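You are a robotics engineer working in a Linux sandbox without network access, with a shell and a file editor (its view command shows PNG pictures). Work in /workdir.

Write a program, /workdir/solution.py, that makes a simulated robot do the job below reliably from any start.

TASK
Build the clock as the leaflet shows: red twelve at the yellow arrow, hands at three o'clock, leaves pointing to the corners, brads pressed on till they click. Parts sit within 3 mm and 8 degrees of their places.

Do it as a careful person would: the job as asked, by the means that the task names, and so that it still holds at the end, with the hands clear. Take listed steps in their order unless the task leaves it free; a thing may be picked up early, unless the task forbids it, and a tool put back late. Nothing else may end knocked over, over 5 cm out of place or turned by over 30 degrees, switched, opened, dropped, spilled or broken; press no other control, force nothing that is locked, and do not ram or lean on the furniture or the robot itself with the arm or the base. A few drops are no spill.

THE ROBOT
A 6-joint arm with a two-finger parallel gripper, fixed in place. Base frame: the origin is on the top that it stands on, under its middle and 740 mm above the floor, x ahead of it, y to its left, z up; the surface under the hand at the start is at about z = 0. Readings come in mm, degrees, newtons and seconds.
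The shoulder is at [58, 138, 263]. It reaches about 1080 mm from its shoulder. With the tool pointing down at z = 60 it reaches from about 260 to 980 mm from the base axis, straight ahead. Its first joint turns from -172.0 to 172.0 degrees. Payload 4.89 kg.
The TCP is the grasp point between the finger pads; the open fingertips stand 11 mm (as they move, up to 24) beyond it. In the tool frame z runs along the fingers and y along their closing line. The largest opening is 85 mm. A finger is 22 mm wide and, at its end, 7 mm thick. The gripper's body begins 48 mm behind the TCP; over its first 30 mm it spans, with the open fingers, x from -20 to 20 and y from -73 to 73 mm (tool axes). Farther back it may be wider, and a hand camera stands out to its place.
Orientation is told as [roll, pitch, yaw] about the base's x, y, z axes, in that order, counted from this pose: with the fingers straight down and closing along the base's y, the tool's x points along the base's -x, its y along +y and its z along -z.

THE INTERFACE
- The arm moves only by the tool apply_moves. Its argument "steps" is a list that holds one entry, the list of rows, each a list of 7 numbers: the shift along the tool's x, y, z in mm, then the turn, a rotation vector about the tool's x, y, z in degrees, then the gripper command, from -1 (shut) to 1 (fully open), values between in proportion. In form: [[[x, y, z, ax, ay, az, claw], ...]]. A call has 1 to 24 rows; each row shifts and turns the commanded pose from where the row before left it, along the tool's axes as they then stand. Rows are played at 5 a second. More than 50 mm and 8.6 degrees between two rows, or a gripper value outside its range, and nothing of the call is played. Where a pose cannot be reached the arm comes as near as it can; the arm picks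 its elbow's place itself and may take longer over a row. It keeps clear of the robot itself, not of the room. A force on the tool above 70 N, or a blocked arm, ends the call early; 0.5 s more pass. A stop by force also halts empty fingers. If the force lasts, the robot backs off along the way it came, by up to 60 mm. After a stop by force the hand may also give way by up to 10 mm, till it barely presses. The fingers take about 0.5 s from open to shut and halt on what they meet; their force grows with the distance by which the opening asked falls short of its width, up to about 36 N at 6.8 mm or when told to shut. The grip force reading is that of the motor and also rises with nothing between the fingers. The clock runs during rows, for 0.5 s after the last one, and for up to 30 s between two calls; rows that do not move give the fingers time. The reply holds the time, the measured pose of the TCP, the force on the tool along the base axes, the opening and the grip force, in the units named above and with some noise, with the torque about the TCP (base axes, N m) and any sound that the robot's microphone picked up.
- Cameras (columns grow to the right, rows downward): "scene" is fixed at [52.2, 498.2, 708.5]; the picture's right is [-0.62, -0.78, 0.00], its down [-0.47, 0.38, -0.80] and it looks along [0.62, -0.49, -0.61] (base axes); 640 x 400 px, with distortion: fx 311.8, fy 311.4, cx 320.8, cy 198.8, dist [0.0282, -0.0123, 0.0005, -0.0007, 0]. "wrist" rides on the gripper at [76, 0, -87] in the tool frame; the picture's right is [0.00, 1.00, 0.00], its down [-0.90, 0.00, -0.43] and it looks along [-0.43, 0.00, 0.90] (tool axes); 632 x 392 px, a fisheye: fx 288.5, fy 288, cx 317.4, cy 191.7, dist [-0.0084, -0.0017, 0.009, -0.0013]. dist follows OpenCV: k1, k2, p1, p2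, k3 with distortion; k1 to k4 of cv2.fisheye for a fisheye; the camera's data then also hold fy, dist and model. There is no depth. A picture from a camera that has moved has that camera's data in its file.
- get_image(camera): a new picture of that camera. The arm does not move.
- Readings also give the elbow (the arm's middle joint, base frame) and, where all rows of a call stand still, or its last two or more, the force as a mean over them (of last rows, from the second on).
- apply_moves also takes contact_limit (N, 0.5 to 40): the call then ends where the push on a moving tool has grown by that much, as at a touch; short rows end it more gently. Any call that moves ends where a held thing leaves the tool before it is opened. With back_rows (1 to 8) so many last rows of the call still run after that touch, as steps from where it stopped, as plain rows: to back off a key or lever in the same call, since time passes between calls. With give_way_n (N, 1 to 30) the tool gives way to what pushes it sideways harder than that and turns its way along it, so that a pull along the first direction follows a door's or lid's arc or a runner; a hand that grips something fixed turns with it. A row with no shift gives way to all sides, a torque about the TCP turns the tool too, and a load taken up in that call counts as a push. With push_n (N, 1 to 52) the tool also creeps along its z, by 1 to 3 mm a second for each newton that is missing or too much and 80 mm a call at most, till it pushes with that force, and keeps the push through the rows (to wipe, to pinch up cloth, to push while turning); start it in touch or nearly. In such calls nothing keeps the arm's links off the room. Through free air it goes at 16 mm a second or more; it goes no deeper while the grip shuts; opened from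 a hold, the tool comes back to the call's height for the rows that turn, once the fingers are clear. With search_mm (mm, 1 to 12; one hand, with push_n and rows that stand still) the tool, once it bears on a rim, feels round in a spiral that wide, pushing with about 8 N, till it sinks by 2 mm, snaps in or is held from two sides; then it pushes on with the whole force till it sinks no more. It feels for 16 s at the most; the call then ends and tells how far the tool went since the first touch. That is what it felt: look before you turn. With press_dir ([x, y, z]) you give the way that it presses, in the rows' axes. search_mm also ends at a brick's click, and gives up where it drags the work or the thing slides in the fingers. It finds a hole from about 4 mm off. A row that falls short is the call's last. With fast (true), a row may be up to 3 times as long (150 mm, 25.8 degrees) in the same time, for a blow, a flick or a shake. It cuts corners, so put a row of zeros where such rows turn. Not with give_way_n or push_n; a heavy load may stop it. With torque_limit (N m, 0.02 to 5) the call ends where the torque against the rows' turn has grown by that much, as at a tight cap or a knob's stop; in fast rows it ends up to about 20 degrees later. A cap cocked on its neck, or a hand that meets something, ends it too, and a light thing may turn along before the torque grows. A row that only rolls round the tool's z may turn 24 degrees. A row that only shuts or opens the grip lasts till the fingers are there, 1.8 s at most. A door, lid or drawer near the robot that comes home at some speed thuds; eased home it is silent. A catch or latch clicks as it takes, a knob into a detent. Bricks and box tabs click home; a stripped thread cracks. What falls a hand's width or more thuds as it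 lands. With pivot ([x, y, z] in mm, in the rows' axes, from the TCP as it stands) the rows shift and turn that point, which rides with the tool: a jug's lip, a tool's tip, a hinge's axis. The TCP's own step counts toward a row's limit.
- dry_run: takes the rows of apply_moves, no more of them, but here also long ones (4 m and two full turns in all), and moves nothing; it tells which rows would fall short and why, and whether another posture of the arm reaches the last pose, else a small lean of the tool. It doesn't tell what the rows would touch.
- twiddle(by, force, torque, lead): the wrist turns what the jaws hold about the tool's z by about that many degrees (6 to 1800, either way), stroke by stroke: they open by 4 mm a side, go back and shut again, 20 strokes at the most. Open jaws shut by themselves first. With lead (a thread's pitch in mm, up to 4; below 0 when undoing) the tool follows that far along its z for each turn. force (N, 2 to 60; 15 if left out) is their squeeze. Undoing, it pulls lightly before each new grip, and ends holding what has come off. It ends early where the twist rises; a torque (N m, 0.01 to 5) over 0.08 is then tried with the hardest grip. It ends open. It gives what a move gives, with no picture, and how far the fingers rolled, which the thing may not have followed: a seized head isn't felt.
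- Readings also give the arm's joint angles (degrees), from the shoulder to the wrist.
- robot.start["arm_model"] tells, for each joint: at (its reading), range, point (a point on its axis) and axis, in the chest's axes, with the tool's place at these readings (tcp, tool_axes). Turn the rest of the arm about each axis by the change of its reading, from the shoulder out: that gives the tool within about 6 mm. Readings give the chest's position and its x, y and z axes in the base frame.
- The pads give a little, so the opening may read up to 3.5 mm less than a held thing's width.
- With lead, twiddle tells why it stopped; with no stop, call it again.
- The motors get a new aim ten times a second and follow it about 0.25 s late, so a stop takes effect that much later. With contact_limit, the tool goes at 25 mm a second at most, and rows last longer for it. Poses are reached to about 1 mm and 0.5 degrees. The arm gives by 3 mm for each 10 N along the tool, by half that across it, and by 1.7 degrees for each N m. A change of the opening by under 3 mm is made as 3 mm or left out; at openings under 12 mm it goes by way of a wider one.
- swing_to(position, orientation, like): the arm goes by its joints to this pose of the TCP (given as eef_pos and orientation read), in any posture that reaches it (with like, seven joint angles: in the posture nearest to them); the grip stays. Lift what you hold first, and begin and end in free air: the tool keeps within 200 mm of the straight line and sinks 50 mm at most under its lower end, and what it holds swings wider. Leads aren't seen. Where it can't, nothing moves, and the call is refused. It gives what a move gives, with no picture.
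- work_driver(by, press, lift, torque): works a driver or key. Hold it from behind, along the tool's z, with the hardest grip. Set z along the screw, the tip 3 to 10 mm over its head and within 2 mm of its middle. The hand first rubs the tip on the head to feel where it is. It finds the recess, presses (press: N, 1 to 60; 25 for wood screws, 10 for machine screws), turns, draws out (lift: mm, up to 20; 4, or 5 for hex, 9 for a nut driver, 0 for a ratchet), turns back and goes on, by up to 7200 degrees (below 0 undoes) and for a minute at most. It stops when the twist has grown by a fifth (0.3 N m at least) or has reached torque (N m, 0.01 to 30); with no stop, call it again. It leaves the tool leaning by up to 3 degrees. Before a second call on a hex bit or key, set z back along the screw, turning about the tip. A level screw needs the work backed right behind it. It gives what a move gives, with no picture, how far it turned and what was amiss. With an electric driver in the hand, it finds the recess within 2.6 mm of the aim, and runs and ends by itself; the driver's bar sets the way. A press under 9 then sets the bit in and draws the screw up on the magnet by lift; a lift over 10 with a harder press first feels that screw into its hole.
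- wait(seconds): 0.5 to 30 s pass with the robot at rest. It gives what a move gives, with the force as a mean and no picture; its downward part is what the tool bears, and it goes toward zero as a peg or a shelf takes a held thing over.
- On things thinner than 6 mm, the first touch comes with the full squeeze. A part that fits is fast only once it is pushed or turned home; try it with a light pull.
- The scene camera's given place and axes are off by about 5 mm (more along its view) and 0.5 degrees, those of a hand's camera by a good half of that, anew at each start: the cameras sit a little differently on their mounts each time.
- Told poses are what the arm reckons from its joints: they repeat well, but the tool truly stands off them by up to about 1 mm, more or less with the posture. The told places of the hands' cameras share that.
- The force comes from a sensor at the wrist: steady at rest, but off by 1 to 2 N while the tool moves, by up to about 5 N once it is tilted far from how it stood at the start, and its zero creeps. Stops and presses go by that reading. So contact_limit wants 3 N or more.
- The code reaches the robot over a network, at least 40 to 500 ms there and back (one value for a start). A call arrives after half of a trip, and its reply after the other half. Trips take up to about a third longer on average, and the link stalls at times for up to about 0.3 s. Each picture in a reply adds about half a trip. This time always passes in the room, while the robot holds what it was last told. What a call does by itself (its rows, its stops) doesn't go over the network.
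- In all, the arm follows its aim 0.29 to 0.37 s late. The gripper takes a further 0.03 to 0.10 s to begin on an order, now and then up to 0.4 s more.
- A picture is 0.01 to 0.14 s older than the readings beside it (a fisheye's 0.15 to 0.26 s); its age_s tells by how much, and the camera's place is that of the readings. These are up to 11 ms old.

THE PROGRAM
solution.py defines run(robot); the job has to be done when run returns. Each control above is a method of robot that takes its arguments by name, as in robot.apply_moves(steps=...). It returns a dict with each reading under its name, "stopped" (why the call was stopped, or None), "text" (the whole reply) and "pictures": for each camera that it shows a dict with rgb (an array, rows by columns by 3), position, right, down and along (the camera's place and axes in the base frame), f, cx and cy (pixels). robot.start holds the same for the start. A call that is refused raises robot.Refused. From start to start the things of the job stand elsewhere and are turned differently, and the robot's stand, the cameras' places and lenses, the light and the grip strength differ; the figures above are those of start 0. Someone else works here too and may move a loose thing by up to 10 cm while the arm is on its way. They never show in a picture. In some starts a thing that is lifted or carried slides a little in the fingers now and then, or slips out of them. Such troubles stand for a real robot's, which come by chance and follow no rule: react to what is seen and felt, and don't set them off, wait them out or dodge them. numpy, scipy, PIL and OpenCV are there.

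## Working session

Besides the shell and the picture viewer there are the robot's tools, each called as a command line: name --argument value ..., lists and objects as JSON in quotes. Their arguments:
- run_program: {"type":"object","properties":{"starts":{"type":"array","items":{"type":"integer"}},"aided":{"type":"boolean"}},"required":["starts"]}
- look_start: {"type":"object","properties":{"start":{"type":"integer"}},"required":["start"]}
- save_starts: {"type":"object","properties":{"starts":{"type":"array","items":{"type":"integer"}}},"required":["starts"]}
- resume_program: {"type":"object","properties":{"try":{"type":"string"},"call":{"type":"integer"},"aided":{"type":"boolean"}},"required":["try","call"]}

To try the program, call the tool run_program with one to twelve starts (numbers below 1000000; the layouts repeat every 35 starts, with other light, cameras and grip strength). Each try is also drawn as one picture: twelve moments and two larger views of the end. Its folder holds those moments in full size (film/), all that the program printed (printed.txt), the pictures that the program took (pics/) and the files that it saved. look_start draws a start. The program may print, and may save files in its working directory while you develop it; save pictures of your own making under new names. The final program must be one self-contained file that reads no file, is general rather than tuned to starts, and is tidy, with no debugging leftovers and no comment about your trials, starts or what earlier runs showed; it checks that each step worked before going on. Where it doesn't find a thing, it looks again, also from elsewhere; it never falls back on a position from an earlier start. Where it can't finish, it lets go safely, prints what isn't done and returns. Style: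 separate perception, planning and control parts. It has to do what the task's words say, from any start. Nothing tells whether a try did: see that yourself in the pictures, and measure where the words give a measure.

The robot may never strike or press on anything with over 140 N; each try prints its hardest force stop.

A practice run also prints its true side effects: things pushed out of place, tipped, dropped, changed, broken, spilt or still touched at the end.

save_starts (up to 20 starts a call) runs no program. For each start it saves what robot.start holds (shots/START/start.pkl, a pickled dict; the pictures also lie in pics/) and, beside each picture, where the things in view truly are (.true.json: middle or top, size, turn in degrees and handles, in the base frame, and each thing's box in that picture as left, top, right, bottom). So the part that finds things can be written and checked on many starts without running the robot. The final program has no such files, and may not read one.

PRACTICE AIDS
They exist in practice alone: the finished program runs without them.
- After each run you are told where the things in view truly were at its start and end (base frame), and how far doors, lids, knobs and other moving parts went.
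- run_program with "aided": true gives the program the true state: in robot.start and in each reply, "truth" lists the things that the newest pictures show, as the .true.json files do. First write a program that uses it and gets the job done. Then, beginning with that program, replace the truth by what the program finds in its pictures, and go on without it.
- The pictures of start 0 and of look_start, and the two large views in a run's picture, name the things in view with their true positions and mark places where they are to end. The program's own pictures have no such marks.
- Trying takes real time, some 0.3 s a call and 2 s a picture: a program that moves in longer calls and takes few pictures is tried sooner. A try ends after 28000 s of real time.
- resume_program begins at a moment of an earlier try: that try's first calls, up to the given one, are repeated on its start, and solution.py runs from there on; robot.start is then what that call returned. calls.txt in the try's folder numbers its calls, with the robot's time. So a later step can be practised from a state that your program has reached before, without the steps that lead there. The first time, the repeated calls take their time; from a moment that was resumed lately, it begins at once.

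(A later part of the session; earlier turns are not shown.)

```bash
cd /workdir && cat src/d_sight.py src/e_scene.py
```

```text
# ======================================================================================
# Perception: pictures of the hand camera, and fitting shapes to them.
# ======================================================================================

class Camera:
    """What has been learnt about the hand camera: its true seat and how it renders the mat."""

    def __init__(self):
        self.seat = np.eye(4)
        self.mat_chroma = np.zeros(2, np.float32)


class View:
    """One picture, with the tool's pose and opening when it was taken."""

    def __init__(self, camera, picture, tool, opening):
        axes = np.array([picture["right"], picture["down"], picture["along"]], float).T
        self.told = pose(picture["position"], Rotation.from_matrix(axes).as_matrix())
        self.camera, self.tool, self.opening, self.rgb = camera, tool, opening, picture["rgb"]
        self.focal = np.array([picture["f"], picture["fy"]])
        self.centre = np.array([picture["cx"], picture["cy"]])
        self.distortion = np.array(picture["dist"])
        self.fingers = apply(tool, hand_triangles(opening))
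        self.forget()

    def forget(self):
        """Drops what was worked out from the picture."""
        self._layers = {}

    @property
    def pose(self):
        return self.told @ self.camera.seat

    @property
    def eye(self):
        return self.pose[:3, 3]

    def lens(self, points):
        """The pixels of points that are given in the camera's axes."""
        radius = np.hypot(points[..., 0], points[..., 1]) + 1e-9
        off_axis = np.arctan2(radius, points[..., 2])
        bent = off_axis * np.polyval([*self.distortion[::-1], 1], off_axis ** 2)
        return points[..., :2] * (bent / radius)[..., None] * self.focal + self.centre

    def project(self, points):
        return self.lens(apply(invert(self.pose), points))

    def in_frame(self, pixels):
        size = np.array(self.rgb.shape[1::-1])
        return (((pixels > 3) & (pixels < size - 4)).all(axis=-1)
                & (np.linalg.norm(pixels - self.centre, axis=-1) < 0.485 * size[0]))

    def shows(self, points):
        points = np.atleast_2d(points)
        return self.in_frame(self.project(points)) & ~hidden_behind(self.fingers, self.eye, points)

    def layer(self, name):
        """The picture as "contrast", "chroma", "open" (not covered by the hand) or a colour."""
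        if name not in self._layers:
            make = {"contrast": self._contrast, "chroma": self._chroma, "open": self._open}
            self._layers[name] = make[name]() if name in make else self._likeness(*COLOURS[name])
        return self._layers[name]

    def _contrast(self):
        red, green, blue = np.moveaxis(self.rgb.astype(np.float32), 2, 0)
        return np.dstack([blurred((red + green + blue) / 3, 0.5), blurred(red - green, 0.8),
                          blurred((red + green) / 2 - blue, 0.8)])

    def _chroma(self):
        red, green, blue = np.moveaxis(np.log(blurred(self.rgb.astype(np.float32), 0.8) + 6), 2, 0)
        lightness = (red + green + blue) / 3
        usual = np.percentile(lightness[:len(lightness) * 2 // 3:4, ::4], 60)
        return np.dstack([red - green, green - blue, lightness - usual])

    def _open(self):
        rows, columns = np.indices(self.rgb.shape[:2])
        mask = self.in_frame(np.dstack([columns, rows])).astype(np.float32)
        for part in hand_boxes(self.opening):
            outline = self.project(apply(self.tool, box_points(*part, 8)))
            cv2.fillConvexPoly(mask, cv2.convexHull(outline.round().astype(np.int32)), 0)
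        return mask

    def _likeness(self, chroma, along, across, lightness):
        layer, hue = self.layer("chroma"), unit(chroma).astype(np.float32)
        off = layer[..., :2] - self.camera.mat_chroma - np.float32(chroma)
        spread = (off @ hue / along) ** 2 + (off @ (hue[::-1] * np.float32((1, -1))) / across) ** 2
        inside = np.minimum(layer[..., 2] - lightness[0], lightness[1] - layer[..., 2])
        return np.clip(0.5 + inside / 0.4, 0, 1) / (1 + spread ** 3)


def blurred(image, sigma):
    return cv2.GaussianBlur(image, (0, 0), sigma)


def sampled(image, pixels, smooth=cv2.INTER_LINEAR):
    """The image at a 2-d array of pixels."""
    return cv2.remap(image, pixels.astype(np.float32), None, smooth,
                     borderMode=cv2.BORDER_REPLICATE)


def edge_profiles(shape, colours, view, placed, screens, reach):
    """Looks across each visible edge of a shape, placed in the camera's axes, for a contrast.

    Gives the edge points, their pixels, normals and weights, and for each of them the offsets
    and strengths of the contrasts found, or None if nothing of the shape shows."""
    index, contour = shape.visible_edges(np.linalg.inv(placed)[:3, 3])
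    pixels = view.lens(apply(placed, shape.points[index]))
    seen = view.in_frame(pixels) & ~hidden_behind(
        np.concatenate([view.fingers, *screens]), view.eye,
        apply(view.pose @ placed, shape.points[index]))
    if not seen.any():
        return None
    index, contour, pixels = index[seen], contour[seen], pixels[seen]
    points = shape.points[index]
    along, inward = (10 * (view.lens(apply(placed, points + 0.1 * direction[index])) - pixels)
                     for direction in (shape.tangents, shape.inward))
    weights = np.minimum(np.linalg.norm(along, axis=1) * shape.lengths[index] / 3, 1)
    along = unit(along)
    normals = along[:, ::-1] * (1, -1)
    normals *= np.where(np.sum(normals * inward, axis=1) > 0, -1, 1)[:, None]
    offsets = np.arange(-np.ceil(reach) - 2, np.ceil(reach) + 2.1, 0.5)
    lines = pixels[:, None] + offsets[:, None] * normals[:, None]
    profile = sum(sampled(view.layer("contrast"), lines + k * along[:, None], cv2.INTER_CUBIC)
                  for k in (-1, 0, 1)) / 3
    slope = np.linalg.norm(profile[:, 4:-2] - profile[:, 2:-4], axis=2)
    before, here, after = slope[:, :-2], slope[:, 1:-1], slope[:, 2:]
    peak = (here > before) & (here >= after)
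    exact = offsets[4:-4] + 0.25 * peak * (before - after) / np.minimum(before - 2 * here + after, -1e-6)
    strength = peak * (here ** 2 / (here ** 2 + 3.0 ** 2)) ** 2
    for colour in set(colours):
        own = (np.array(colours) == colour)[shape.piece[index]]
        if own.any():
            likeness = sampled(view.layer(colour), lines[own])
            inside, outside = likeness[:, :-8], likeness[:, 8:] * (colour != "wood")
            strength[own] *= np.where(contour[own, None], (0.15 + 0.85 * inside) * (1 - 0.6 * outside),
                                      0.1 + 0.6 * np.maximum(inside, outside))
    return points, pixels, normals, weights, exact, strength


def align(shape, views, place, freedom, widths, colours=(), screens=()):
    """Fits a shape's edges to the pictures; gives the best parameters and a score up to 1.

    place(parameters, view) is the shape's pose in the camera's axes, freedom tells how far
    each parameter may be from zero, and widths (mm) how far from each edge to look, by rounds."""
    freedom = np.asarray(freedom, float)
    free, values, score = np.flatnonzero(freedom), np.zeros(len(freedom)), 0.0
    for width in widths:
        found = []
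        for view in views:
            placed = place(values, view)
            spread = np.hypot(0.7, width * view.focal[0] / np.linalg.norm(placed[:3, 3]))
            profiles = edge_profiles(shape, colours, view, placed, screens, 2.5 * spread)
            if profiles is not None:
                points, pixels, normals, weights, offsets, strength = profiles
                moved = [view.lens(apply(place(values + step, view), points)) - pixels
                         for step in 1e-3 * np.eye(len(values))[free]]
                slopes = 1e3 * np.sum(np.array(moved) * normals, axis=2).T
                found.append((slopes / spread, weights, offsets / spread, strength))
        if not found:
            return values, 0.0
        change = np.zeros(len(free))
        for _ in range(5):
            normal = np.diag(freedom[free] ** -2)
            pull, support = -normal @ values[free], 0.0
            for slopes, weights, offsets, strength in found:
                votes = strength * np.exp(-0.5 * (offsets - (slopes @ change)[:, None]) ** 2)
                total = votes.sum(axis=1)
                trust = weights / (total + 0.2)
                normal = normal + slopes.T @ (slopes * (trust * total)[:, None])
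                pull = pull + slopes.T @ (trust * np.sum(votes * offsets, axis=1))
                support += weights @ votes.max(axis=1)
            change = np.linalg.solve(normal, pull)
        values[free] += change
        score = support / (sum(entry[1].sum() for entry in found) + 2)
    return values, score


def refine(kind, views, guess, freedom, reach=2.5, screens=(), frame=None, squash=np.eye(4)):
    """The pose of a part near the guess, and its score.

    freedom (mm and degrees) is along and about the axes of the frame, or else about the base's
    axes through the part's middle. squash is how the jaws deform the part."""
    frame = pose(apply(guess, kind.middle)) if frame is None else frame
    within = invert(frame) @ guess

    def moved(values):
        return frame @ nudged(np.eye(4), values) @ within

    widths = [w for w in (4, 2.5, 1.6, 1.0, 0.6) if kind.slack < w <= reach] + [kind.slack] * 2
    values, score = align(kind.shape, views,
                          lambda values, view: invert(view.pose) @ squash @ moved(values),
                          freedom, widths, kind.colours, screens)
    return moved(values), score


def overlap(kind, views, placed):
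    """How well the colours of a part in this pose cover those in the pictures, from 0 to 1."""
    colours = sorted(set(kind.colours) - {"mirror"})
    paint = np.array([1 + (colours + ["mirror"]).index(colour) for colour in kind.colours])[kind.shape.owner]
    triangles = apply(placed, kind.shape.triangles)
    common, either = np.zeros(len(colours)), np.full(len(colours), 30.0)
    for view in views:
        middle = apply(placed, kind.middle)
        half = int(1.35 * kind.radius * view.focal[0] / np.linalg.norm(middle - view.eye))
        corner = view.project(middle).round() - half
        corners = (16 * (view.project(triangles) - corner)).astype(np.int32)
        canvas = np.zeros((2 * half + 1,) * 2, np.uint8)
        for k in np.argsort(-np.linalg.norm(triangles.mean(axis=1) - view.eye, axis=1)):
            cv2.fillConvexPoly(canvas, corners[k], int(paint[k]), shift=4)
        pixels = corner + np.dstack(np.indices(canvas.shape)[::-1])
        near = ndimage.distance_transform_edt(canvas == 0) < 8 * half / kind.radius
        counted = near * (canvas <= len(colours)) * sampled(view.layer("open"), pixels)
        for k, colour in enumerate(colours):
            drawn, seen = counted * (canvas == k + 1), counted * sampled(view.layer(colour), pixels)
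            common[k] += np.minimum(drawn, seen).sum()
            either[k] += np.maximum(drawn, seen).sum()
    weights = np.sqrt(either)
    return weights @ (common / either) / weights.sum()


def edge_field(contrast, sigma):
    """Edge directions as doubled angles, so that the two ways across an edge count alike."""
    dy, dx = np.gradient(contrast, axis=(0, 1))
    xx, yy, xy = (np.sum(a * b, axis=2) for a, b in ((dx, dx), (dy, dy), (dx, dy)))
    field = np.dstack([xx - yy, 2 * xy]) / (xx + yy + 3.0 ** 2)[..., None]
    return blurred(field, sigma) * sigma * 1.2


def fields_at(view, pixels, colours, sigma):
    """Edge directions and the slopes of the colours, two channels each, on a grid of pixels."""
    fields = [edge_field(sampled(view.layer("contrast"), pixels), sigma)]
    for colour in colours:
        dy, dx = np.gradient(blurred(sampled(view.layer(colour), pixels), 1.3 * sigma))
        fields.append(-3.2 * sigma * np.dstack([dx, dy]))
    return np.dstack(fields) * sampled(view.layer("open"), pixels)[..., None]


def edge_channels(along, inward, contour):
    """What edges that run in these directions give in the channels of fields_at."""
    normals = unit(along[:, 1::-1] * (1, -1))
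    normals *= np.where(np.sum(normals * inward[:, :2], axis=1) > 0, -1, 1)[:, None]
    return np.stack([normals[:, 0] ** 2 - normals[:, 1] ** 2, 2 * normals.prod(axis=1),
                     normals[:, 0] * contour, normals[:, 1] * contour])


def match_table(kind, view, centre, rotations, reach):
    """How well the part, in each rotation, matches a picture when shifted across the sight.

    Gives the table (rotation, row, column) and the matrix that turns a shift into a cell."""
    cell, stride = 0.75 * max(1, kind.radius / 40), 2
    sight = centre - view.eye
    frame = turn_onto(Z, sight)
    shifts = int(reach / cell / stride) + 1
    inner = int(1.15 * kind.radius / cell) + 2
    ticks = np.arange(-inner - shifts * stride, inner + shifts * stride + 1) * cell
    pixels = view.project(centre + np.dstack(np.meshgrid(ticks, ticks)) @ frame[:, :2].T)
    colours = sorted(set(kind.colours))
    fields = fields_at(view, pixels, colours, (1.0 + kind.slack) / 0.75)
    side = 2 * inner + 1
    windows = np.lib.stride_tricks.sliding_window_view(fields, (side, side), axis=(0, 1))
    windows = windows[::stride, ::stride]

    shape = kind.shape
    outlines = [shape.edges_from(-sight @ rotation) for rotation in rotations]
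    owner = np.concatenate([np.full(len(index), k) for k, (index, _) in enumerate(outlines)])
    index, contour = (np.concatenate(column) for column in zip(*outlines))
    turned = (frame.T @ rotations)[owner]
    points, along, inward = (np.einsum("nij,nj->ni", turned, v[index]) for v in (
        shape.points - kind.middle, shape.tangents, shape.inward))
    depth = np.linalg.norm(sight)
    spots = np.clip((points[:, :2] * depth / (depth + points[:, 2:]) / cell).round() + inner,
                    0, side - 1).astype(int)
    weights = np.linalg.norm(along[:, :2], axis=1) * shape.lengths[index] * np.where(contour, 1, 0.5)
    weights /= np.bincount(owner, weights)[owner]
    first = 2 + 2 * np.array([colours.index(c) for c in kind.colours])[shape.piece[index]]
    channels = np.stack([0 * first, 0 * first + 1, first, first + 1])
    values = weights * edge_channels(along, inward, contour)
    used, columns = np.unique((channels * side + spots[:, 1]) * side + spots[:, 0], return_inverse=True)
    templates = sparse.csr_matrix((values.ravel(), (np.tile(owner, 4), columns.ravel())),
                                  (len(rotations), len(used)), np.float32)
    seen = windows[(slice(None), slice(None), *np.unravel_index(used, windows.shape[2:]))]
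    table = templates @ np.ascontiguousarray(seen.reshape(-1, len(used)).T)
    return table.reshape(-1, *windows.shape[:2]), frame[:, :2] / (cell * stride)


def search(kind, views, centre, reach, rotations, floors, count):
    """The likeliest poses of a part within reach of the centre, with its foot between the floors."""
< truncated lines 288-526 >
...ws, ["wood"], 1.5) * np.float32((0.3, 0.3, 1, 1))
        taken = [(self.plaque, PLAQUE_HALF)]
        fields *= (np.abs(apply(invert(self.mat), plan.points)[..., :2]) < MAT_HALF).all(axis=2)[..., None]
        for shape, half in zip(RACKS, RACK_HALVES):
            for T, size in taken:
                fields[(np.abs(apply(invert(T), plan.points)[..., :2]) < np.add(size, 10)).all(axis=2)] = 0
            guess = plan.best_places(fields, shape, range(0, 180, 3), 1)[0]
            self.racks.append(settle(shape, views, guess, [9, 9, 0, 0, 0, 3], (4, 2, 1, 0.5),
                                     ["wood"], screens)[0])
            taken.append((self.racks[-1], half))

    # ---- the parts -------------------------------------------------------------------

    def hints(self, kinds, views):
        """For each kind, places where the pictures suggest such a part, the most striking first."""
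        found, templates, furniture = {kind: [] for kind in kinds}, {}, self.furniture()
        colours = sorted({kind.colours[0] for kind in kinds})
        for view in views:
            reach = min(view.eye[2] - 14, 300)
            plan = Plan(view.eye + reach * view.pose[:3, :3] @ unit((0, -0.25, 1)), reach, 1.25, 14)
            fields = plan.fields(view, colours, 1.3)
            view.forget()
            for kind in kinds:
                if kind not in templates:
                    templates[kind] = hint_template(plan, kind)
                first = 2 + 2 * colours.index(kind.colours[0])
                scores, points = plan.peaks(
                    plan.match(fields[..., [0, 1, first, first + 1]], templates[kind]), 10, 0.04)
                if len(points):
                    points = self.landing(view.eye, points)
                    good = (self.on_workplace(points) & (angle(points - view.eye, -Z) < 50)
                            & ~hidden_behind(furniture, view.eye, points + 3 * Z))
                    if not kind.has_stem:
                        scores = np.where(points[:, 2] > MAT_TOP + 12, 0.5, 1) * scores
                    found[kind] += zip(scores[good], points[good])
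        places = {kind: [] for kind in kinds}
        for kind in kinds:
            for _, point in sorted(found[kind], key=lambda peak: -peak[0]):
                if all(np.linalg.norm(point - other) > 12 for other in places[kind]):
                    places[kind].append(point)
        return places

    def landing(self, eye, points):
        """Where the lines of sight through the points first come a part's height above a floor."""
        result = points.copy()
        for floor in (0, MAT_TOP, MAT_TOP + RACK_HEIGHT, self.plaque[2, 3]):
            there = eye + (points - eye) * ((floor + 9 - eye[2]) / (points[:, 2:] - eye[2]))
            landed = self.floor_at(there) > floor - 1
            result[landed] = there[landed]
        return result

    def fit(self, kind, views, centre, reach, but=None):
        """The part that best explains the pictures within reach of the centre, or None."""
        screens = self.screens(centre, but)
        views = [view for view in views if view.shows(centre)[0]
                 and not hidden_behind(screens[0], view.eye, centre[None] + 4 * Z)[0]]
        if not views:
            return None
        views = sorted(views, key=lambda view: np.linalg.norm(view.eye - centre))[:3]
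        low, high = self.floors_round(centre, kind.radius + reach / 2)
        floors = (min(low, high - STEM) if high > MAT_TOP + 1 else low,
                  max(high, self.heap_round(centre, kind.radius / 2, but)))
        rotations = all_rotations(kind)
        tilts = angle(rotations[:, :, 2], Z)
        parts = [self.judge(kind, views, guess, screens)
                 for group, count in ((tilts < 1, 2), (tilts > 179, 1), (tilts < 181, 4))
                 for guess in search(kind, views, centre, reach, rotations[group], floors, count)]
        return max(parts, key=lambda part: part.quality)

    def judge(self, kind, views, guess, screens):
        """The part near the guess: level if that fits as well, and rated by pictures and footing."""
        placed, score = refine(kind, views, guess, [3, 3, 3, 12, 12, 12], 2.5, screens)
        middle, tilt = apply(placed, kind.middle), angle(placed[:3, 2], Z)
        if tilt < 14 or angle(guess[:3, 2], Z) < 1:
            level = pose(middle, turn_onto(placed[:3, 2], Z) @ placed[:3, :3]) @ pose(-kind.middle)
            level, level_score = refine(kind, views, level, [2, 2, 2, 0, 0, 0 if kind.is_round else 8],
                                        1.6, screens)
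            low, high = self.floors_round(middle, 0.7 * kind.radius)
            if level_score > score * (0.8 if low == high or kind.has_stem else 0.96):
                placed, score = level, level_score + 0.06
        doubt = np.clip(0.03 * (abs(self.gap_under(kind, placed)) - 3), 0, 0.25)
        # Wood on the wooden table shows by its edges alone.
        colour = 2.5 * score - 1.2 if kind is BOBBIN else overlap(kind, views, placed)
        if kind is RING:
            placed, marked = turned_to_twelve(views, placed)
            doubt += 0.2 * (not marked)
        return Part(kind, placed, score + colour - doubt)

    def gap_under(self, kind, placed):
        """How far a part in this pose hovers above the floor; a stem may stand in a hole."""
        corners = apply(placed, kind.corners)
        floors = self.floor_at(corners)
        in_hole = (kind.corners[:, 2] < -1) & (floors > MAT_TOP + 1)
        return np.min((corners[:, 2] - floors)[~in_hole])

    def measure(self, part, view):
        """Refines a loose part's pose from a close picture; False if it doesn't lie as was thought."""
        screens, kind = self.screens(part.middle, part), part.kind
        seen = self.judge(kind, [view], part.pose, screens)
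        if seen.quality > LIKELY and part.close_views:
            seen = self.judge(kind, part.close_views + [view], part.pose, screens)
        note("measure", seen.quality, seen.middle - part.middle, misturn(kind, seen.pose, part.pose))
        if seen.quality < LIKELY or misturn(kind, seen.pose, part.pose) > 6:
            return False
        if seen.tilt < 0.1:
            gap = self.gap_under(kind, part.pose)
            guess = pose(part.pose[:3, 3] - gap * Z * (abs(gap) < 2), seen.pose[:3, :3])
            seen.pose = refine(kind, [view], guess, [2, 2, 0, 0, 0, 0 if kind.is_round else 6],
                               2.5, screens)[0]
        part.pose = seen.pose
        return True

    def in_hand(self, kind, view, grasp, width, wary):
        """The grasp as the picture shows it, or None if the part is not where the jaws took it.

        A sprig rolls and narrows in the jaws, any part may have slid down in them, and a stem
        that shows is found by its own outline."""
        tool, taken = view.tool, view.tool @ invert(grasp)
        frame = pose(apply(tool, (fingertip(width) - 5) * Z), turn(Z, heading(tool[:3, 1]) - 90))
        aside, spin = 1 if kind.is_soft else 0.1, 0 if kind.is_round else 6
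        ahead, up = (1, 0) if angle(frame[:3, 3] - view.eye, -Z) < 60 else (0, 1.5)

        def squash(placed):
            extent = min(width, np.ptp(apply(placed, kind.shape.vertices) @ tool[:3, 1]))
            narrowed = min(1, view.opening / extent) if kind.is_soft else 1
            return tool @ np.diag([1, narrowed, 1, 1]) @ invert(tool)

        def best(guesses, freedom):
            return max((refine(kind, [view], guess, freedom, 1.6, (), frame, squash(guess))
                        for guess in guesses), key=lambda fit: fit[1])

        rolls = np.sign(grasp[0, 1] * grasp[1, 1]) * np.arange(0, 28 if kind.is_soft else 1, 9)
        placed, score = best(taken @ turns_about(3.5 * Y, rolls), [ahead, aside, up, 0, 0, spin])
        turned = pose(taken[:3, 3], placed[:3, :3])
        slid, slid_score = best([shifted(turned, -drop * Z) for drop in (0, 3, 6)],
                                [0.3 * ahead, aside, 2, 0, 4, spin])
        note("in hand", score, slid_score, (placed - taken)[:3, 3] @ frame[:3, :3], turn_between(taken, placed)[2], (slid - taken)[:3, 3] @ frame[:3, :3], turn_between(taken, slid) @ (frame[:3, :3].T @ taken[:3, :3]).T)
        if slid_score > (1.15 if wary else 1.5) * score + 0.02:
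            placed, score = slid, slid_score
        if kind.has_stem and not stem_hidden(kind, grasp[None])[0]:
            head = kind.shape.triangles[kind.shape.triangles[..., 2].min(axis=1) > 0]
            tip, tip_score = refine(BARE_STEM, [view], placed, [ahead, 1, up, 0, 0, 0], 1.6,
                                    [apply(squash(placed) @ placed, head)], frame, squash(placed))
            note("stem", tip_score, (tip - taken)[:3, 3] @ frame[:3, :3])
            placed = tip if tip_score > 0.3 else placed
        return invert(placed) @ tool if score > 0.15 else None

    def on_seat(self, part, seat, views):
        """The part as it sits on the axis of a seat, at whatever height and however turned."""
        kind, home = part.kind, self.plaque @ seat.pose
        screens = self.screens(home[:3, 3], part)

        def fitted(rotation):
            guesses = [pose(home[:3, 3] + height * Z, rotation)
                       for height in np.arange(0, seat.entry + 3, 3)]
            fits = [refine(kind, views, guess, [0.4, 0.4, 2, 0, 0, 0 if kind.is_round else 8], 1.6,
                           screens, pose(guess[:3, 3])) for guess in guesses]
            return [Part(kind, placed, score + overlap(kind, views, placed)) for placed, score in fits]

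        fits = fitted(turn_onto(part.pose[:3, 2], Z) @ part.pose[:3, :3])
        if not kind.is_round and len(views) > 1 and max(fit.quality for fit in fits) < SURE:
            foot = home[2, 3] + kind.corners[:, 2].min()
            for guess in search(kind, views, home[:3, 3], 10, spins(range(0, 360, 6))[:, :3, :3],
                                (foot, foot), 2):
                fits += fitted(guess[:3, :3])
        seen = max(fits, key=lambda fit: fit.quality)
        if kind is RING:
            placed, score = refine(kind, views, seen.pose, [2, 2, 2, 3, 3, 0], 4, screens)
            seen = Part(kind, turned_to_twelve(views, placed)[0], score + overlap(kind, views, placed))
        note("on seat", seen.quality, (seen.pose - home)[:3, 3], turn_between(home, seen.pose))
        return seen

    def is_home(self, part, seat):
        """Whether the part is all the way down in the seat, however it is turned there."""
        off = (part.pose - self.plaque @ seat.pose)[:3, 3]
        if part.kind is BOBBIN and part.tilt > 90:
            off += 2 * apply(pose(rotation=part.pose[:3, :3]), BOBBIN.middle)
        tilt = min(part.tilt, 180 - part.tilt) if part.kind is BOBBIN else part.tilt
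        return (np.linalg.norm(off[:2]) < 2.2 and tilt < 4
                and -3 < off[2] < (1.6 if part.kind is RING else 2.4))

    def askew(self, part, seat):
        """By how much a part in a seat is turned from the way that it has to point."""
        return 0.0 if seat.any_turn else turn_between(self.plaque @ seat.pose, part.pose)[2]

    def sits(self, part, seat):
        return self.is_home(part, seat) and abs(self.askew(part, seat)) < 4.5

    def follow_plaque(self, views, screens=()):
        """Brings the plaque's pose up to date; False if it isn't about where it was."""
        screens = [*screens, *(part.solid for part in self.parts if part.seat is not None)]
        placed, score = settle(PLAQUE, views, self.plaque, [3, 3, 0.3, 0, 0, 1],
                               (4, 2.5, 1.5, 1, 0.5, 0.3), (), screens)
        note("plaque", score, (placed - self.plaque)[:3, 3])
        if score > 0.3:
            self.move_plaque(placed)
        return score > 0.3

    def find_parts(self, wanted, views):
        """Adds at most so many parts of each kind to the known ones; gives the doubtful fits."""
        doubtful = []
        for kind, hints in self.hints(list(wanted), views).items():
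            fits, tries = [], wanted[kind] + (16 if kind in (BOBBIN, BRAD) else 5)
            for hint in hints:
                sure = best_apart([fit for fit in fits if fit.quality > SURE], self.parts)
                if not tries or len(sure) >= wanted[kind]:
                    break
                if not claimed(hint, self.parts + sure):
                    tries -= 1
                    fits += filter(None, [self.fit(kind, views, hint, 11)])
            fits = best_apart(fits, self.parts)
            self.parts += [fit for fit in fits[:wanted[kind]] if fit.quality > SURE]
            doubtful += [fit for fit in fits[:wanted[kind] + 2] if FAINT < fit.quality <= SURE]
        for view in views:
            view.forget()
        return sorted(doubtful, key=lambda fit: -fit.quality)


def claimed(point, parts):
    """Whether the point lies in or under one of the parts."""
    return any(part.covers(point, 1) and part.middle[2] > point[2] - 14 for part in parts)


def best_apart(fits, known):
    """The fits, best first, without those that lie in a better one or in a known part."""
    chosen = []
    for fit in sorted(fits, key=lambda fit: -fit.quality):
        if not claimed(fit.middle, known + chosen):
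            chosen.append(fit)
    return chosen


def hint_template(plan, kind):
    """A part from above, turned every way; only parts of dull colours are sought by their edges."""
    if kind.is_round:
        template = plan.template(kind.shape, range(0, 360, 10), kind.middle)
    else:
        template = plan.template(Shape([rod(12 if kind is SPRIG else 7, 0, 1)]), range(0, 360, 10))
    template[..., :2] *= 1.0 if kind in (BOBBIN, BRAD) else 0.15
    return template


def arrow_shows(views, plaque):
    """Whether there is something yellow where the plaque in this pose has its arrow."""
    arrow = apply(plaque, [ARROW])
    return any(sampled(view.layer("chroma"), view.project(arrow)[None])[0, 0, 1] > 0.5
               for view in views if view.shows(arrow)[0])


def turned_to_twelve(views, ring):
    """The ring's pose with its y toward the red twelve if that shows, and whether it does."""
    around = np.radians(np.arange(360.0))
    band = apply(ring, np.arange(46, 60, 0.5)[:, None, None] * np.stack(
        [np.cos(around), np.sin(around), 0 * around], axis=1) + 8 * Z)
    redness, looks = np.zeros(360), np.full(360, 1e-3)
    for view in views:
        pixels = view.project(band)
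        shown = sampled(view.layer("open"), pixels).min(axis=0) > 0.9
        if shown.any():
            red = sampled(view.layer("chroma"), pixels)[..., 0].mean(axis=0)
            redness += shown * (red - np.median(red[shown]))
            looks += shown
    redness = ndimage.gaussian_filter1d(redness / looks, 4, mode="wrap")
    twelve = redness.argmax()
    if redness[twelve] < 0.1 or np.take(looks, range(twelve - 10, twelve + 11), mode="wrap").min() < 1:
        return ring, False
    return ring @ pose(rotation=turn(Z, twelve - 90)), True
```

```bash
cd /workdir && sed -n 286,385p src/d_sight.py; sed -n 1,142p src/e_scene.py
```

```text
def search(kind, views, centre, reach, rotations, floors, count):
    """The likeliest poses of a part within reach of the centre, with its foot between the floors."""
    ticks = np.arange(-reach, reach + 0.1, 1.5)
    depths = -np.min((kind.corners - kind.middle) @ rotations[:, 2].T, axis=0)
    heights = np.arange(floors[0] + depths.min() - 1, floors[1] + depths.max() + 1.1, 2.0)
    centre = np.array([*centre[:2], heights.mean()])
    level = np.stack(np.meshgrid(ticks, ticks, [0]), axis=-1).reshape(-1, 3)
    offsets = level + (heights - centre[2])[:, None, None] * Z
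    lookups = []
    for view in views:
        sight = centre - view.eye
        flat = offsets / (1 + offsets @ sight / (sight @ sight))[..., None]
        widest = np.abs(flat @ turn_onto(Z, sight)[:, :2]).max()
        table, to_cell = match_table(kind, view, centre, rotations, widest)
        cells = (flat @ to_cell).round().astype(int) + table.shape[1] // 2
        lookups.append((table.reshape(len(table), -1), cells @ (1, table.shape[1])))
    scores, places = np.full(len(rotations), -9.0), np.zeros((len(rotations), 3))
    for k, height in enumerate(heights):
        total = sum(table[:, cells[k]] for table, cells in lookups)
        foot = height - depths
        better = (foot > floors[0] - 2) & (foot < floors[1] + 2) & (total.max(axis=1) > scores)
        scores[better] = total.max(axis=1)[better]
        places[better] = centre + offsets[k, total.argmax(axis=1)[better]]
    poses = []
    for k in np.argsort(-scores):
        T = pose(places[k], rotations[k]) @ pose(-kind.middle)
        if all(misturn(kind, T, other) > 28 for other in poses):
            poses.append(T)
            if len(poses) == count:
                break
    return poses


def misturn(kind, A, B):
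    """The angle between two poses of a part, as far as it can be seen on the part."""
    if kind.is_round:
        return angle(A[:3, 2], B[:3, 2])
    return np.linalg.norm(turn_between(A, B))


def all_rotations(kind):
    """Rotations that cover every way in which the part can lie, the upright ones first."""
    spins = [np.eye(3)] if kind.is_round else [turn(Z, a) for a in range(0, 360, 18)]
    axes = [Z, -Z, *sphere_directions(220 if kind.is_round else 110)]
    return np.array([turn_onto(Z, axis) @ spin for axis in axes for spin in spins])


class Plan:
    """A level grid on which pictures are laid out as seen from above."""

    def __init__(self, centre, reach, cell, height):
        ticks = np.arange(-reach, reach + cell / 2, cell)
        x, y = np.meshgrid(centre[0] + ticks, centre[1] + ticks)
        self.cell, self.points = cell, np.dstack([x, y, np.full_like(x, height)])

    def fields(self, view, colours, sigma):
        return fields_at(view, view.project(self.points), colours, sigma)

    def mosaic(self, views, colours, sigma):
        covers = sum(sampled(view.layer("open"), view.project(self.points)) for view in views)
        return sum(self.fields(view, colours, sigma) for view in views) / (covers[..., None] + 0.3)

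    def template(self, shape, yaws, middle=(0, 0, 0)):
        """A shape's edges from above, averaged over the yaws, in the channels of fields_at."""
        index, contour = shape.visible_edges(middle + 1e4 * Z)
        half = int(np.linalg.norm((shape.points - middle)[:, :2], axis=1).max() / self.cell) + 1
        template = np.zeros((2 * half + 1, 2 * half + 1, 4), np.float32)
        for yaw in yaws:
            points, along, inward = (v[index] @ turn(Z, yaw).T for v in (
                shape.points - middle, shape.tangents, shape.inward))
            weights = np.linalg.norm(along[:, :2], axis=1) * shape.lengths[index]
            column, row = (points[:, :2] / self.cell).round().astype(int).T + half
            np.add.at(template, (row, column),
                      (edge_channels(along, inward, contour) * weights / weights.sum()).T)
        return template / len(yaws)

    @staticmethod
    def match(fields, template):
        return sum(cv2.filter2D(fields[..., k], -1, template[..., k], borderType=cv2.BORDER_CONSTANT)
                   for k in range(fields.shape[2]))

    def best_places(self, fields, shape, yaws, count):
        """The level poses in which the shape matches the fields best."""
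        places = []
        for yaw in yaws:
            _, score, _, (column, row) = cv2.minMaxLoc(self.match(fields, self.template(shape, [yaw])))
            places.append((score, pose(self.points[row, column], turn(Z, yaw))))
        return [T for _, T in sorted(places, key=lambda place: -place[0])[:count]]

    def peaks(self, scores, spacing, least):
        size = int(spacing / self.cell) * 2 + 1
        top = (scores == cv2.dilate(scores, np.ones((size, size), np.uint8))) & (scores > least)
        return scores[top], self.points[top]


def settle(shape, views, guess, freedom, widths, colours=(), screens=()):
    """The pose of a piece of the workplace near the guess, and its score."""
    values, score = align(shape, views, lambda values, view: invert(view.pose) @ nudged(guess, values),
                          freedom, widths, colours, screens)
    return nudged(guess, values), score
SURE, LIKELY, FAINT = 0.85, 0.6, 0.3    # the quality of a fit


class Part:
    """A part that has been found; seat is the place on the plaque that it has taken, if any."""

    def __init__(self, kind, placed, quality):
        self.kind, self.pose, self.quality, self.seat = kind, placed, quality, None
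        self.close_views, self.failed, self.troubles, self.doubted = [], [], 0, False

    @property
    def middle(self):
        return apply(self.pose, self.kind.middle)

    @property
    def tilt(self):
        return angle(self.pose[:3, 2], Z)

    @property
    def solid(self):
        return apply(self.pose, self.kind.solid)

    def covers(self, point, margin):
        """Whether the part's outline from above, widened by the margin, holds the point."""
        outline = cv2.convexHull(apply(self.pose, self.kind.corners)[:, :2].astype(np.float32))
        inside = cv2.pointPolygonTest(outline, tuple(map(float, point[:2])), True)
        return inside > -margin and (self.kind is not RING or inside < 18.5 + margin)


class Scene:
    """Where everything stands, as far as the pictures have shown."""

    BORDER = np.array([125, 125])

    def __init__(self):
        self.camera = Camera()
        self.plaque = self.mat = self.leaflet = None
        self.racks, self.parts = [], []

    def furniture(self):
        """Triangles of all that is neither a part nor flat."""
        pieces = [stand_triangles()]
        if self.plaque is not None:
            pieces += [apply(self.plaque, piece) for piece in PLAQUE_SOLID]
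        if self.leaflet is not None:
            pieces.append(apply(self.leaflet, LEAFLET.triangles))
        pieces += [apply(T, rack_solid(half)) for T, half in zip(self.racks, RACK_HALVES)]
        return np.concatenate(pieces)

    def screens(self, point, but=None, within=75):
        """Triangles of what may hide things near the point."""
        return [self.furniture()] + [
            part.solid for part in self.parts if part is not but
            and np.linalg.norm(part.middle - point) < within + part.kind.radius]

    def floor_at(self, points):
        """The height of the table, mat, rack or plaque under each point."""
        points = np.atleast_2d(points)
        floor = np.zeros(len(points))
        for T, half in [(self.mat, MAT_HALF), *zip(self.racks, RACK_HALVES), (self.plaque, PLAQUE_HALF)]:
            floor[(np.abs(apply(invert(T), points)[:, :2]) < half).all(axis=1)] = T[2, 3]
        return floor

    def floors_round(self, point, reach):
        floors = self.floor_at(point + box_points((-reach, -reach, 0), (reach, reach, 0), reach / 3))
        return floors.min(), floors.max()

    def heap_round(self, point, reach, but=None):
        """The height of the highest part within reach of the point, on which another may lie."""
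        return max((part.solid[..., 2].max() for part in self.parts
                    if part is not but and part.covers(point, reach)), default=0)

    def on_workplace(self, points):
        return (np.abs(apply(invert(self.mat), points)[:, :2]) < MAT_HALF + self.BORDER).all(axis=1)

    def missing(self):
        """How many parts of each kind are still to be found."""
        counts = {kind: sum(seat.kind is kind for seat in SEATS)
                  - sum(part.kind is kind for part in self.parts) for kind in KINDS}
        return {kind: count for kind, count in counts.items() if count > 0}

    def move_plaque(self, placed):
        for part in self.parts:
            if part.seat is not None:
                part.pose = placed @ invert(self.plaque) @ part.pose
        self.plaque = placed

    # ---- the workplace ---------------------------------------------------------------

    def find_plaque(self, views):
        """Looks for the plaque all over the table."""
        plan = Plan((450, 0), 600, 2.5, MAT_TOP + PLAQUE_THICKNESS)
        guesses = plan.best_places(plan.mosaic(views, [], 1.5), PLAQUE, range(0, 360, 4), 4)
        fits = [settle(PLAQUE, views, guess @ pose(rotation=turn(Z, half_turn)),
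                       [9, 9, 5, 0, 0, 3], (8, 5, 3, 2))
                for guess in guesses for half_turn in (0, 180)]
        fits = [(T, score) for T, score in fits if score > 0.35 and arrow_shows(views, T)]
        if fits:
            self.move_plaque(max(fits, key=lambda fit: fit[1])[0])
        return bool(fits)

    def find_mat(self, views):
        """Takes the mat's colour from round the plaque, then finds the mat and the leaflet."""
        margin = box_points((-170, -130, -PLAQUE_THICKNESS), (170, 130, -PLAQUE_THICKNESS), 8)
        margin = apply(self.plaque, margin[(np.abs(margin[:, :2]) > (150, 115)).any(axis=1)])
        chroma = np.concatenate([sampled(view.layer("chroma"), view.project(margin)[None])[0][
            view.shows(margin), :2] for view in views])
        crowd = (np.linalg.norm(chroma[:, None] - chroma[::4], axis=2) < 0.03).sum(axis=0)
        near = np.linalg.norm(chroma - chroma[::4][crowd.argmax()], axis=1) < 0.04
        self.camera.mat_chroma = np.median(chroma[near], axis=0)
        plan = Plan(self.plaque[:2, 3], 620, 4, MAT_TOP)
        guess = plan.best_places(plan.mosaic(views, ["mat"], 1.5), MAT, range(0, 180, 2), 1)[0]
        if guess[:3, 1] @ guess[:3, 3] < 0:
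            guess = guess @ pose(rotation=turn(Z, 180))
        self.mat, score = settle(MAT, views, guess, [9, 9, 0, 0, 0, 3], (10, 6, 4, 2), ["mat"],
                                 [self.furniture()])
        fits = [settle(LEAFLET, views, self.mat @ pose((x, MAT_HALF[1] + 10, -MAT_TOP)),
                       [15, 15, 0, 0, 0, 2], (15, 10, 6, 3), ["white"], [self.furniture()])
                for x in range(-200, 201, 40)]
        self.leaflet, leaflet_score = max(fits, key=lambda fit: fit[1])
        return score > 0.2 and leaflet_score > 0.2

    def calibrate(self, views):
        """Fits the plaque's pose and the camera's seat on the hand together."""
        def place(values, view):
            return invert(view.told @ nudged(np.eye(4), values[6:])) @ nudged(self.plaque, values)

        values, score = align(PLAQUE, views, place, [8, 8, 8, 0.05, 0.05, 2, 4, 4, 4, 0.5, 0.5, 0.5],
                              (7, 5, 4, 2.5, 1.5, 1, 0.5, 0.3, 0.3))
        self.camera.seat, self.plaque = nudged(np.eye(4), values[6:]), nudged(self.plaque, values)
        return score > 0.4

    def find_racks(self, views):
        """Refines the mat and the leaflet in closer pictures, and finds the racks on the mat."""
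        self.racks, screens = [], [self.furniture()]
        self.mat = settle(MAT, views, self.mat, [9, 9, 0, 0, 0, 1], (6, 4, 2, 1, 0.5), ["mat"],
                          screens)[0]
        self.leaflet = settle(LEAFLET, views, self.leaflet, [8, 8, 0, 0, 0, 1], (6, 4, 2, 1),
                              ["white"], [stand_triangles()])[0]
        plan = Plan(self.mat[:2, 3], 460, 2, MAT_TOP + RACK_HEIGHT)
        fields = plan.mosaic(views, ["wood"], 1.5) * np.float32((0.3, 0.3, 1, 1))
        taken = [(self.plaque, PLAQUE_HALF)]
```

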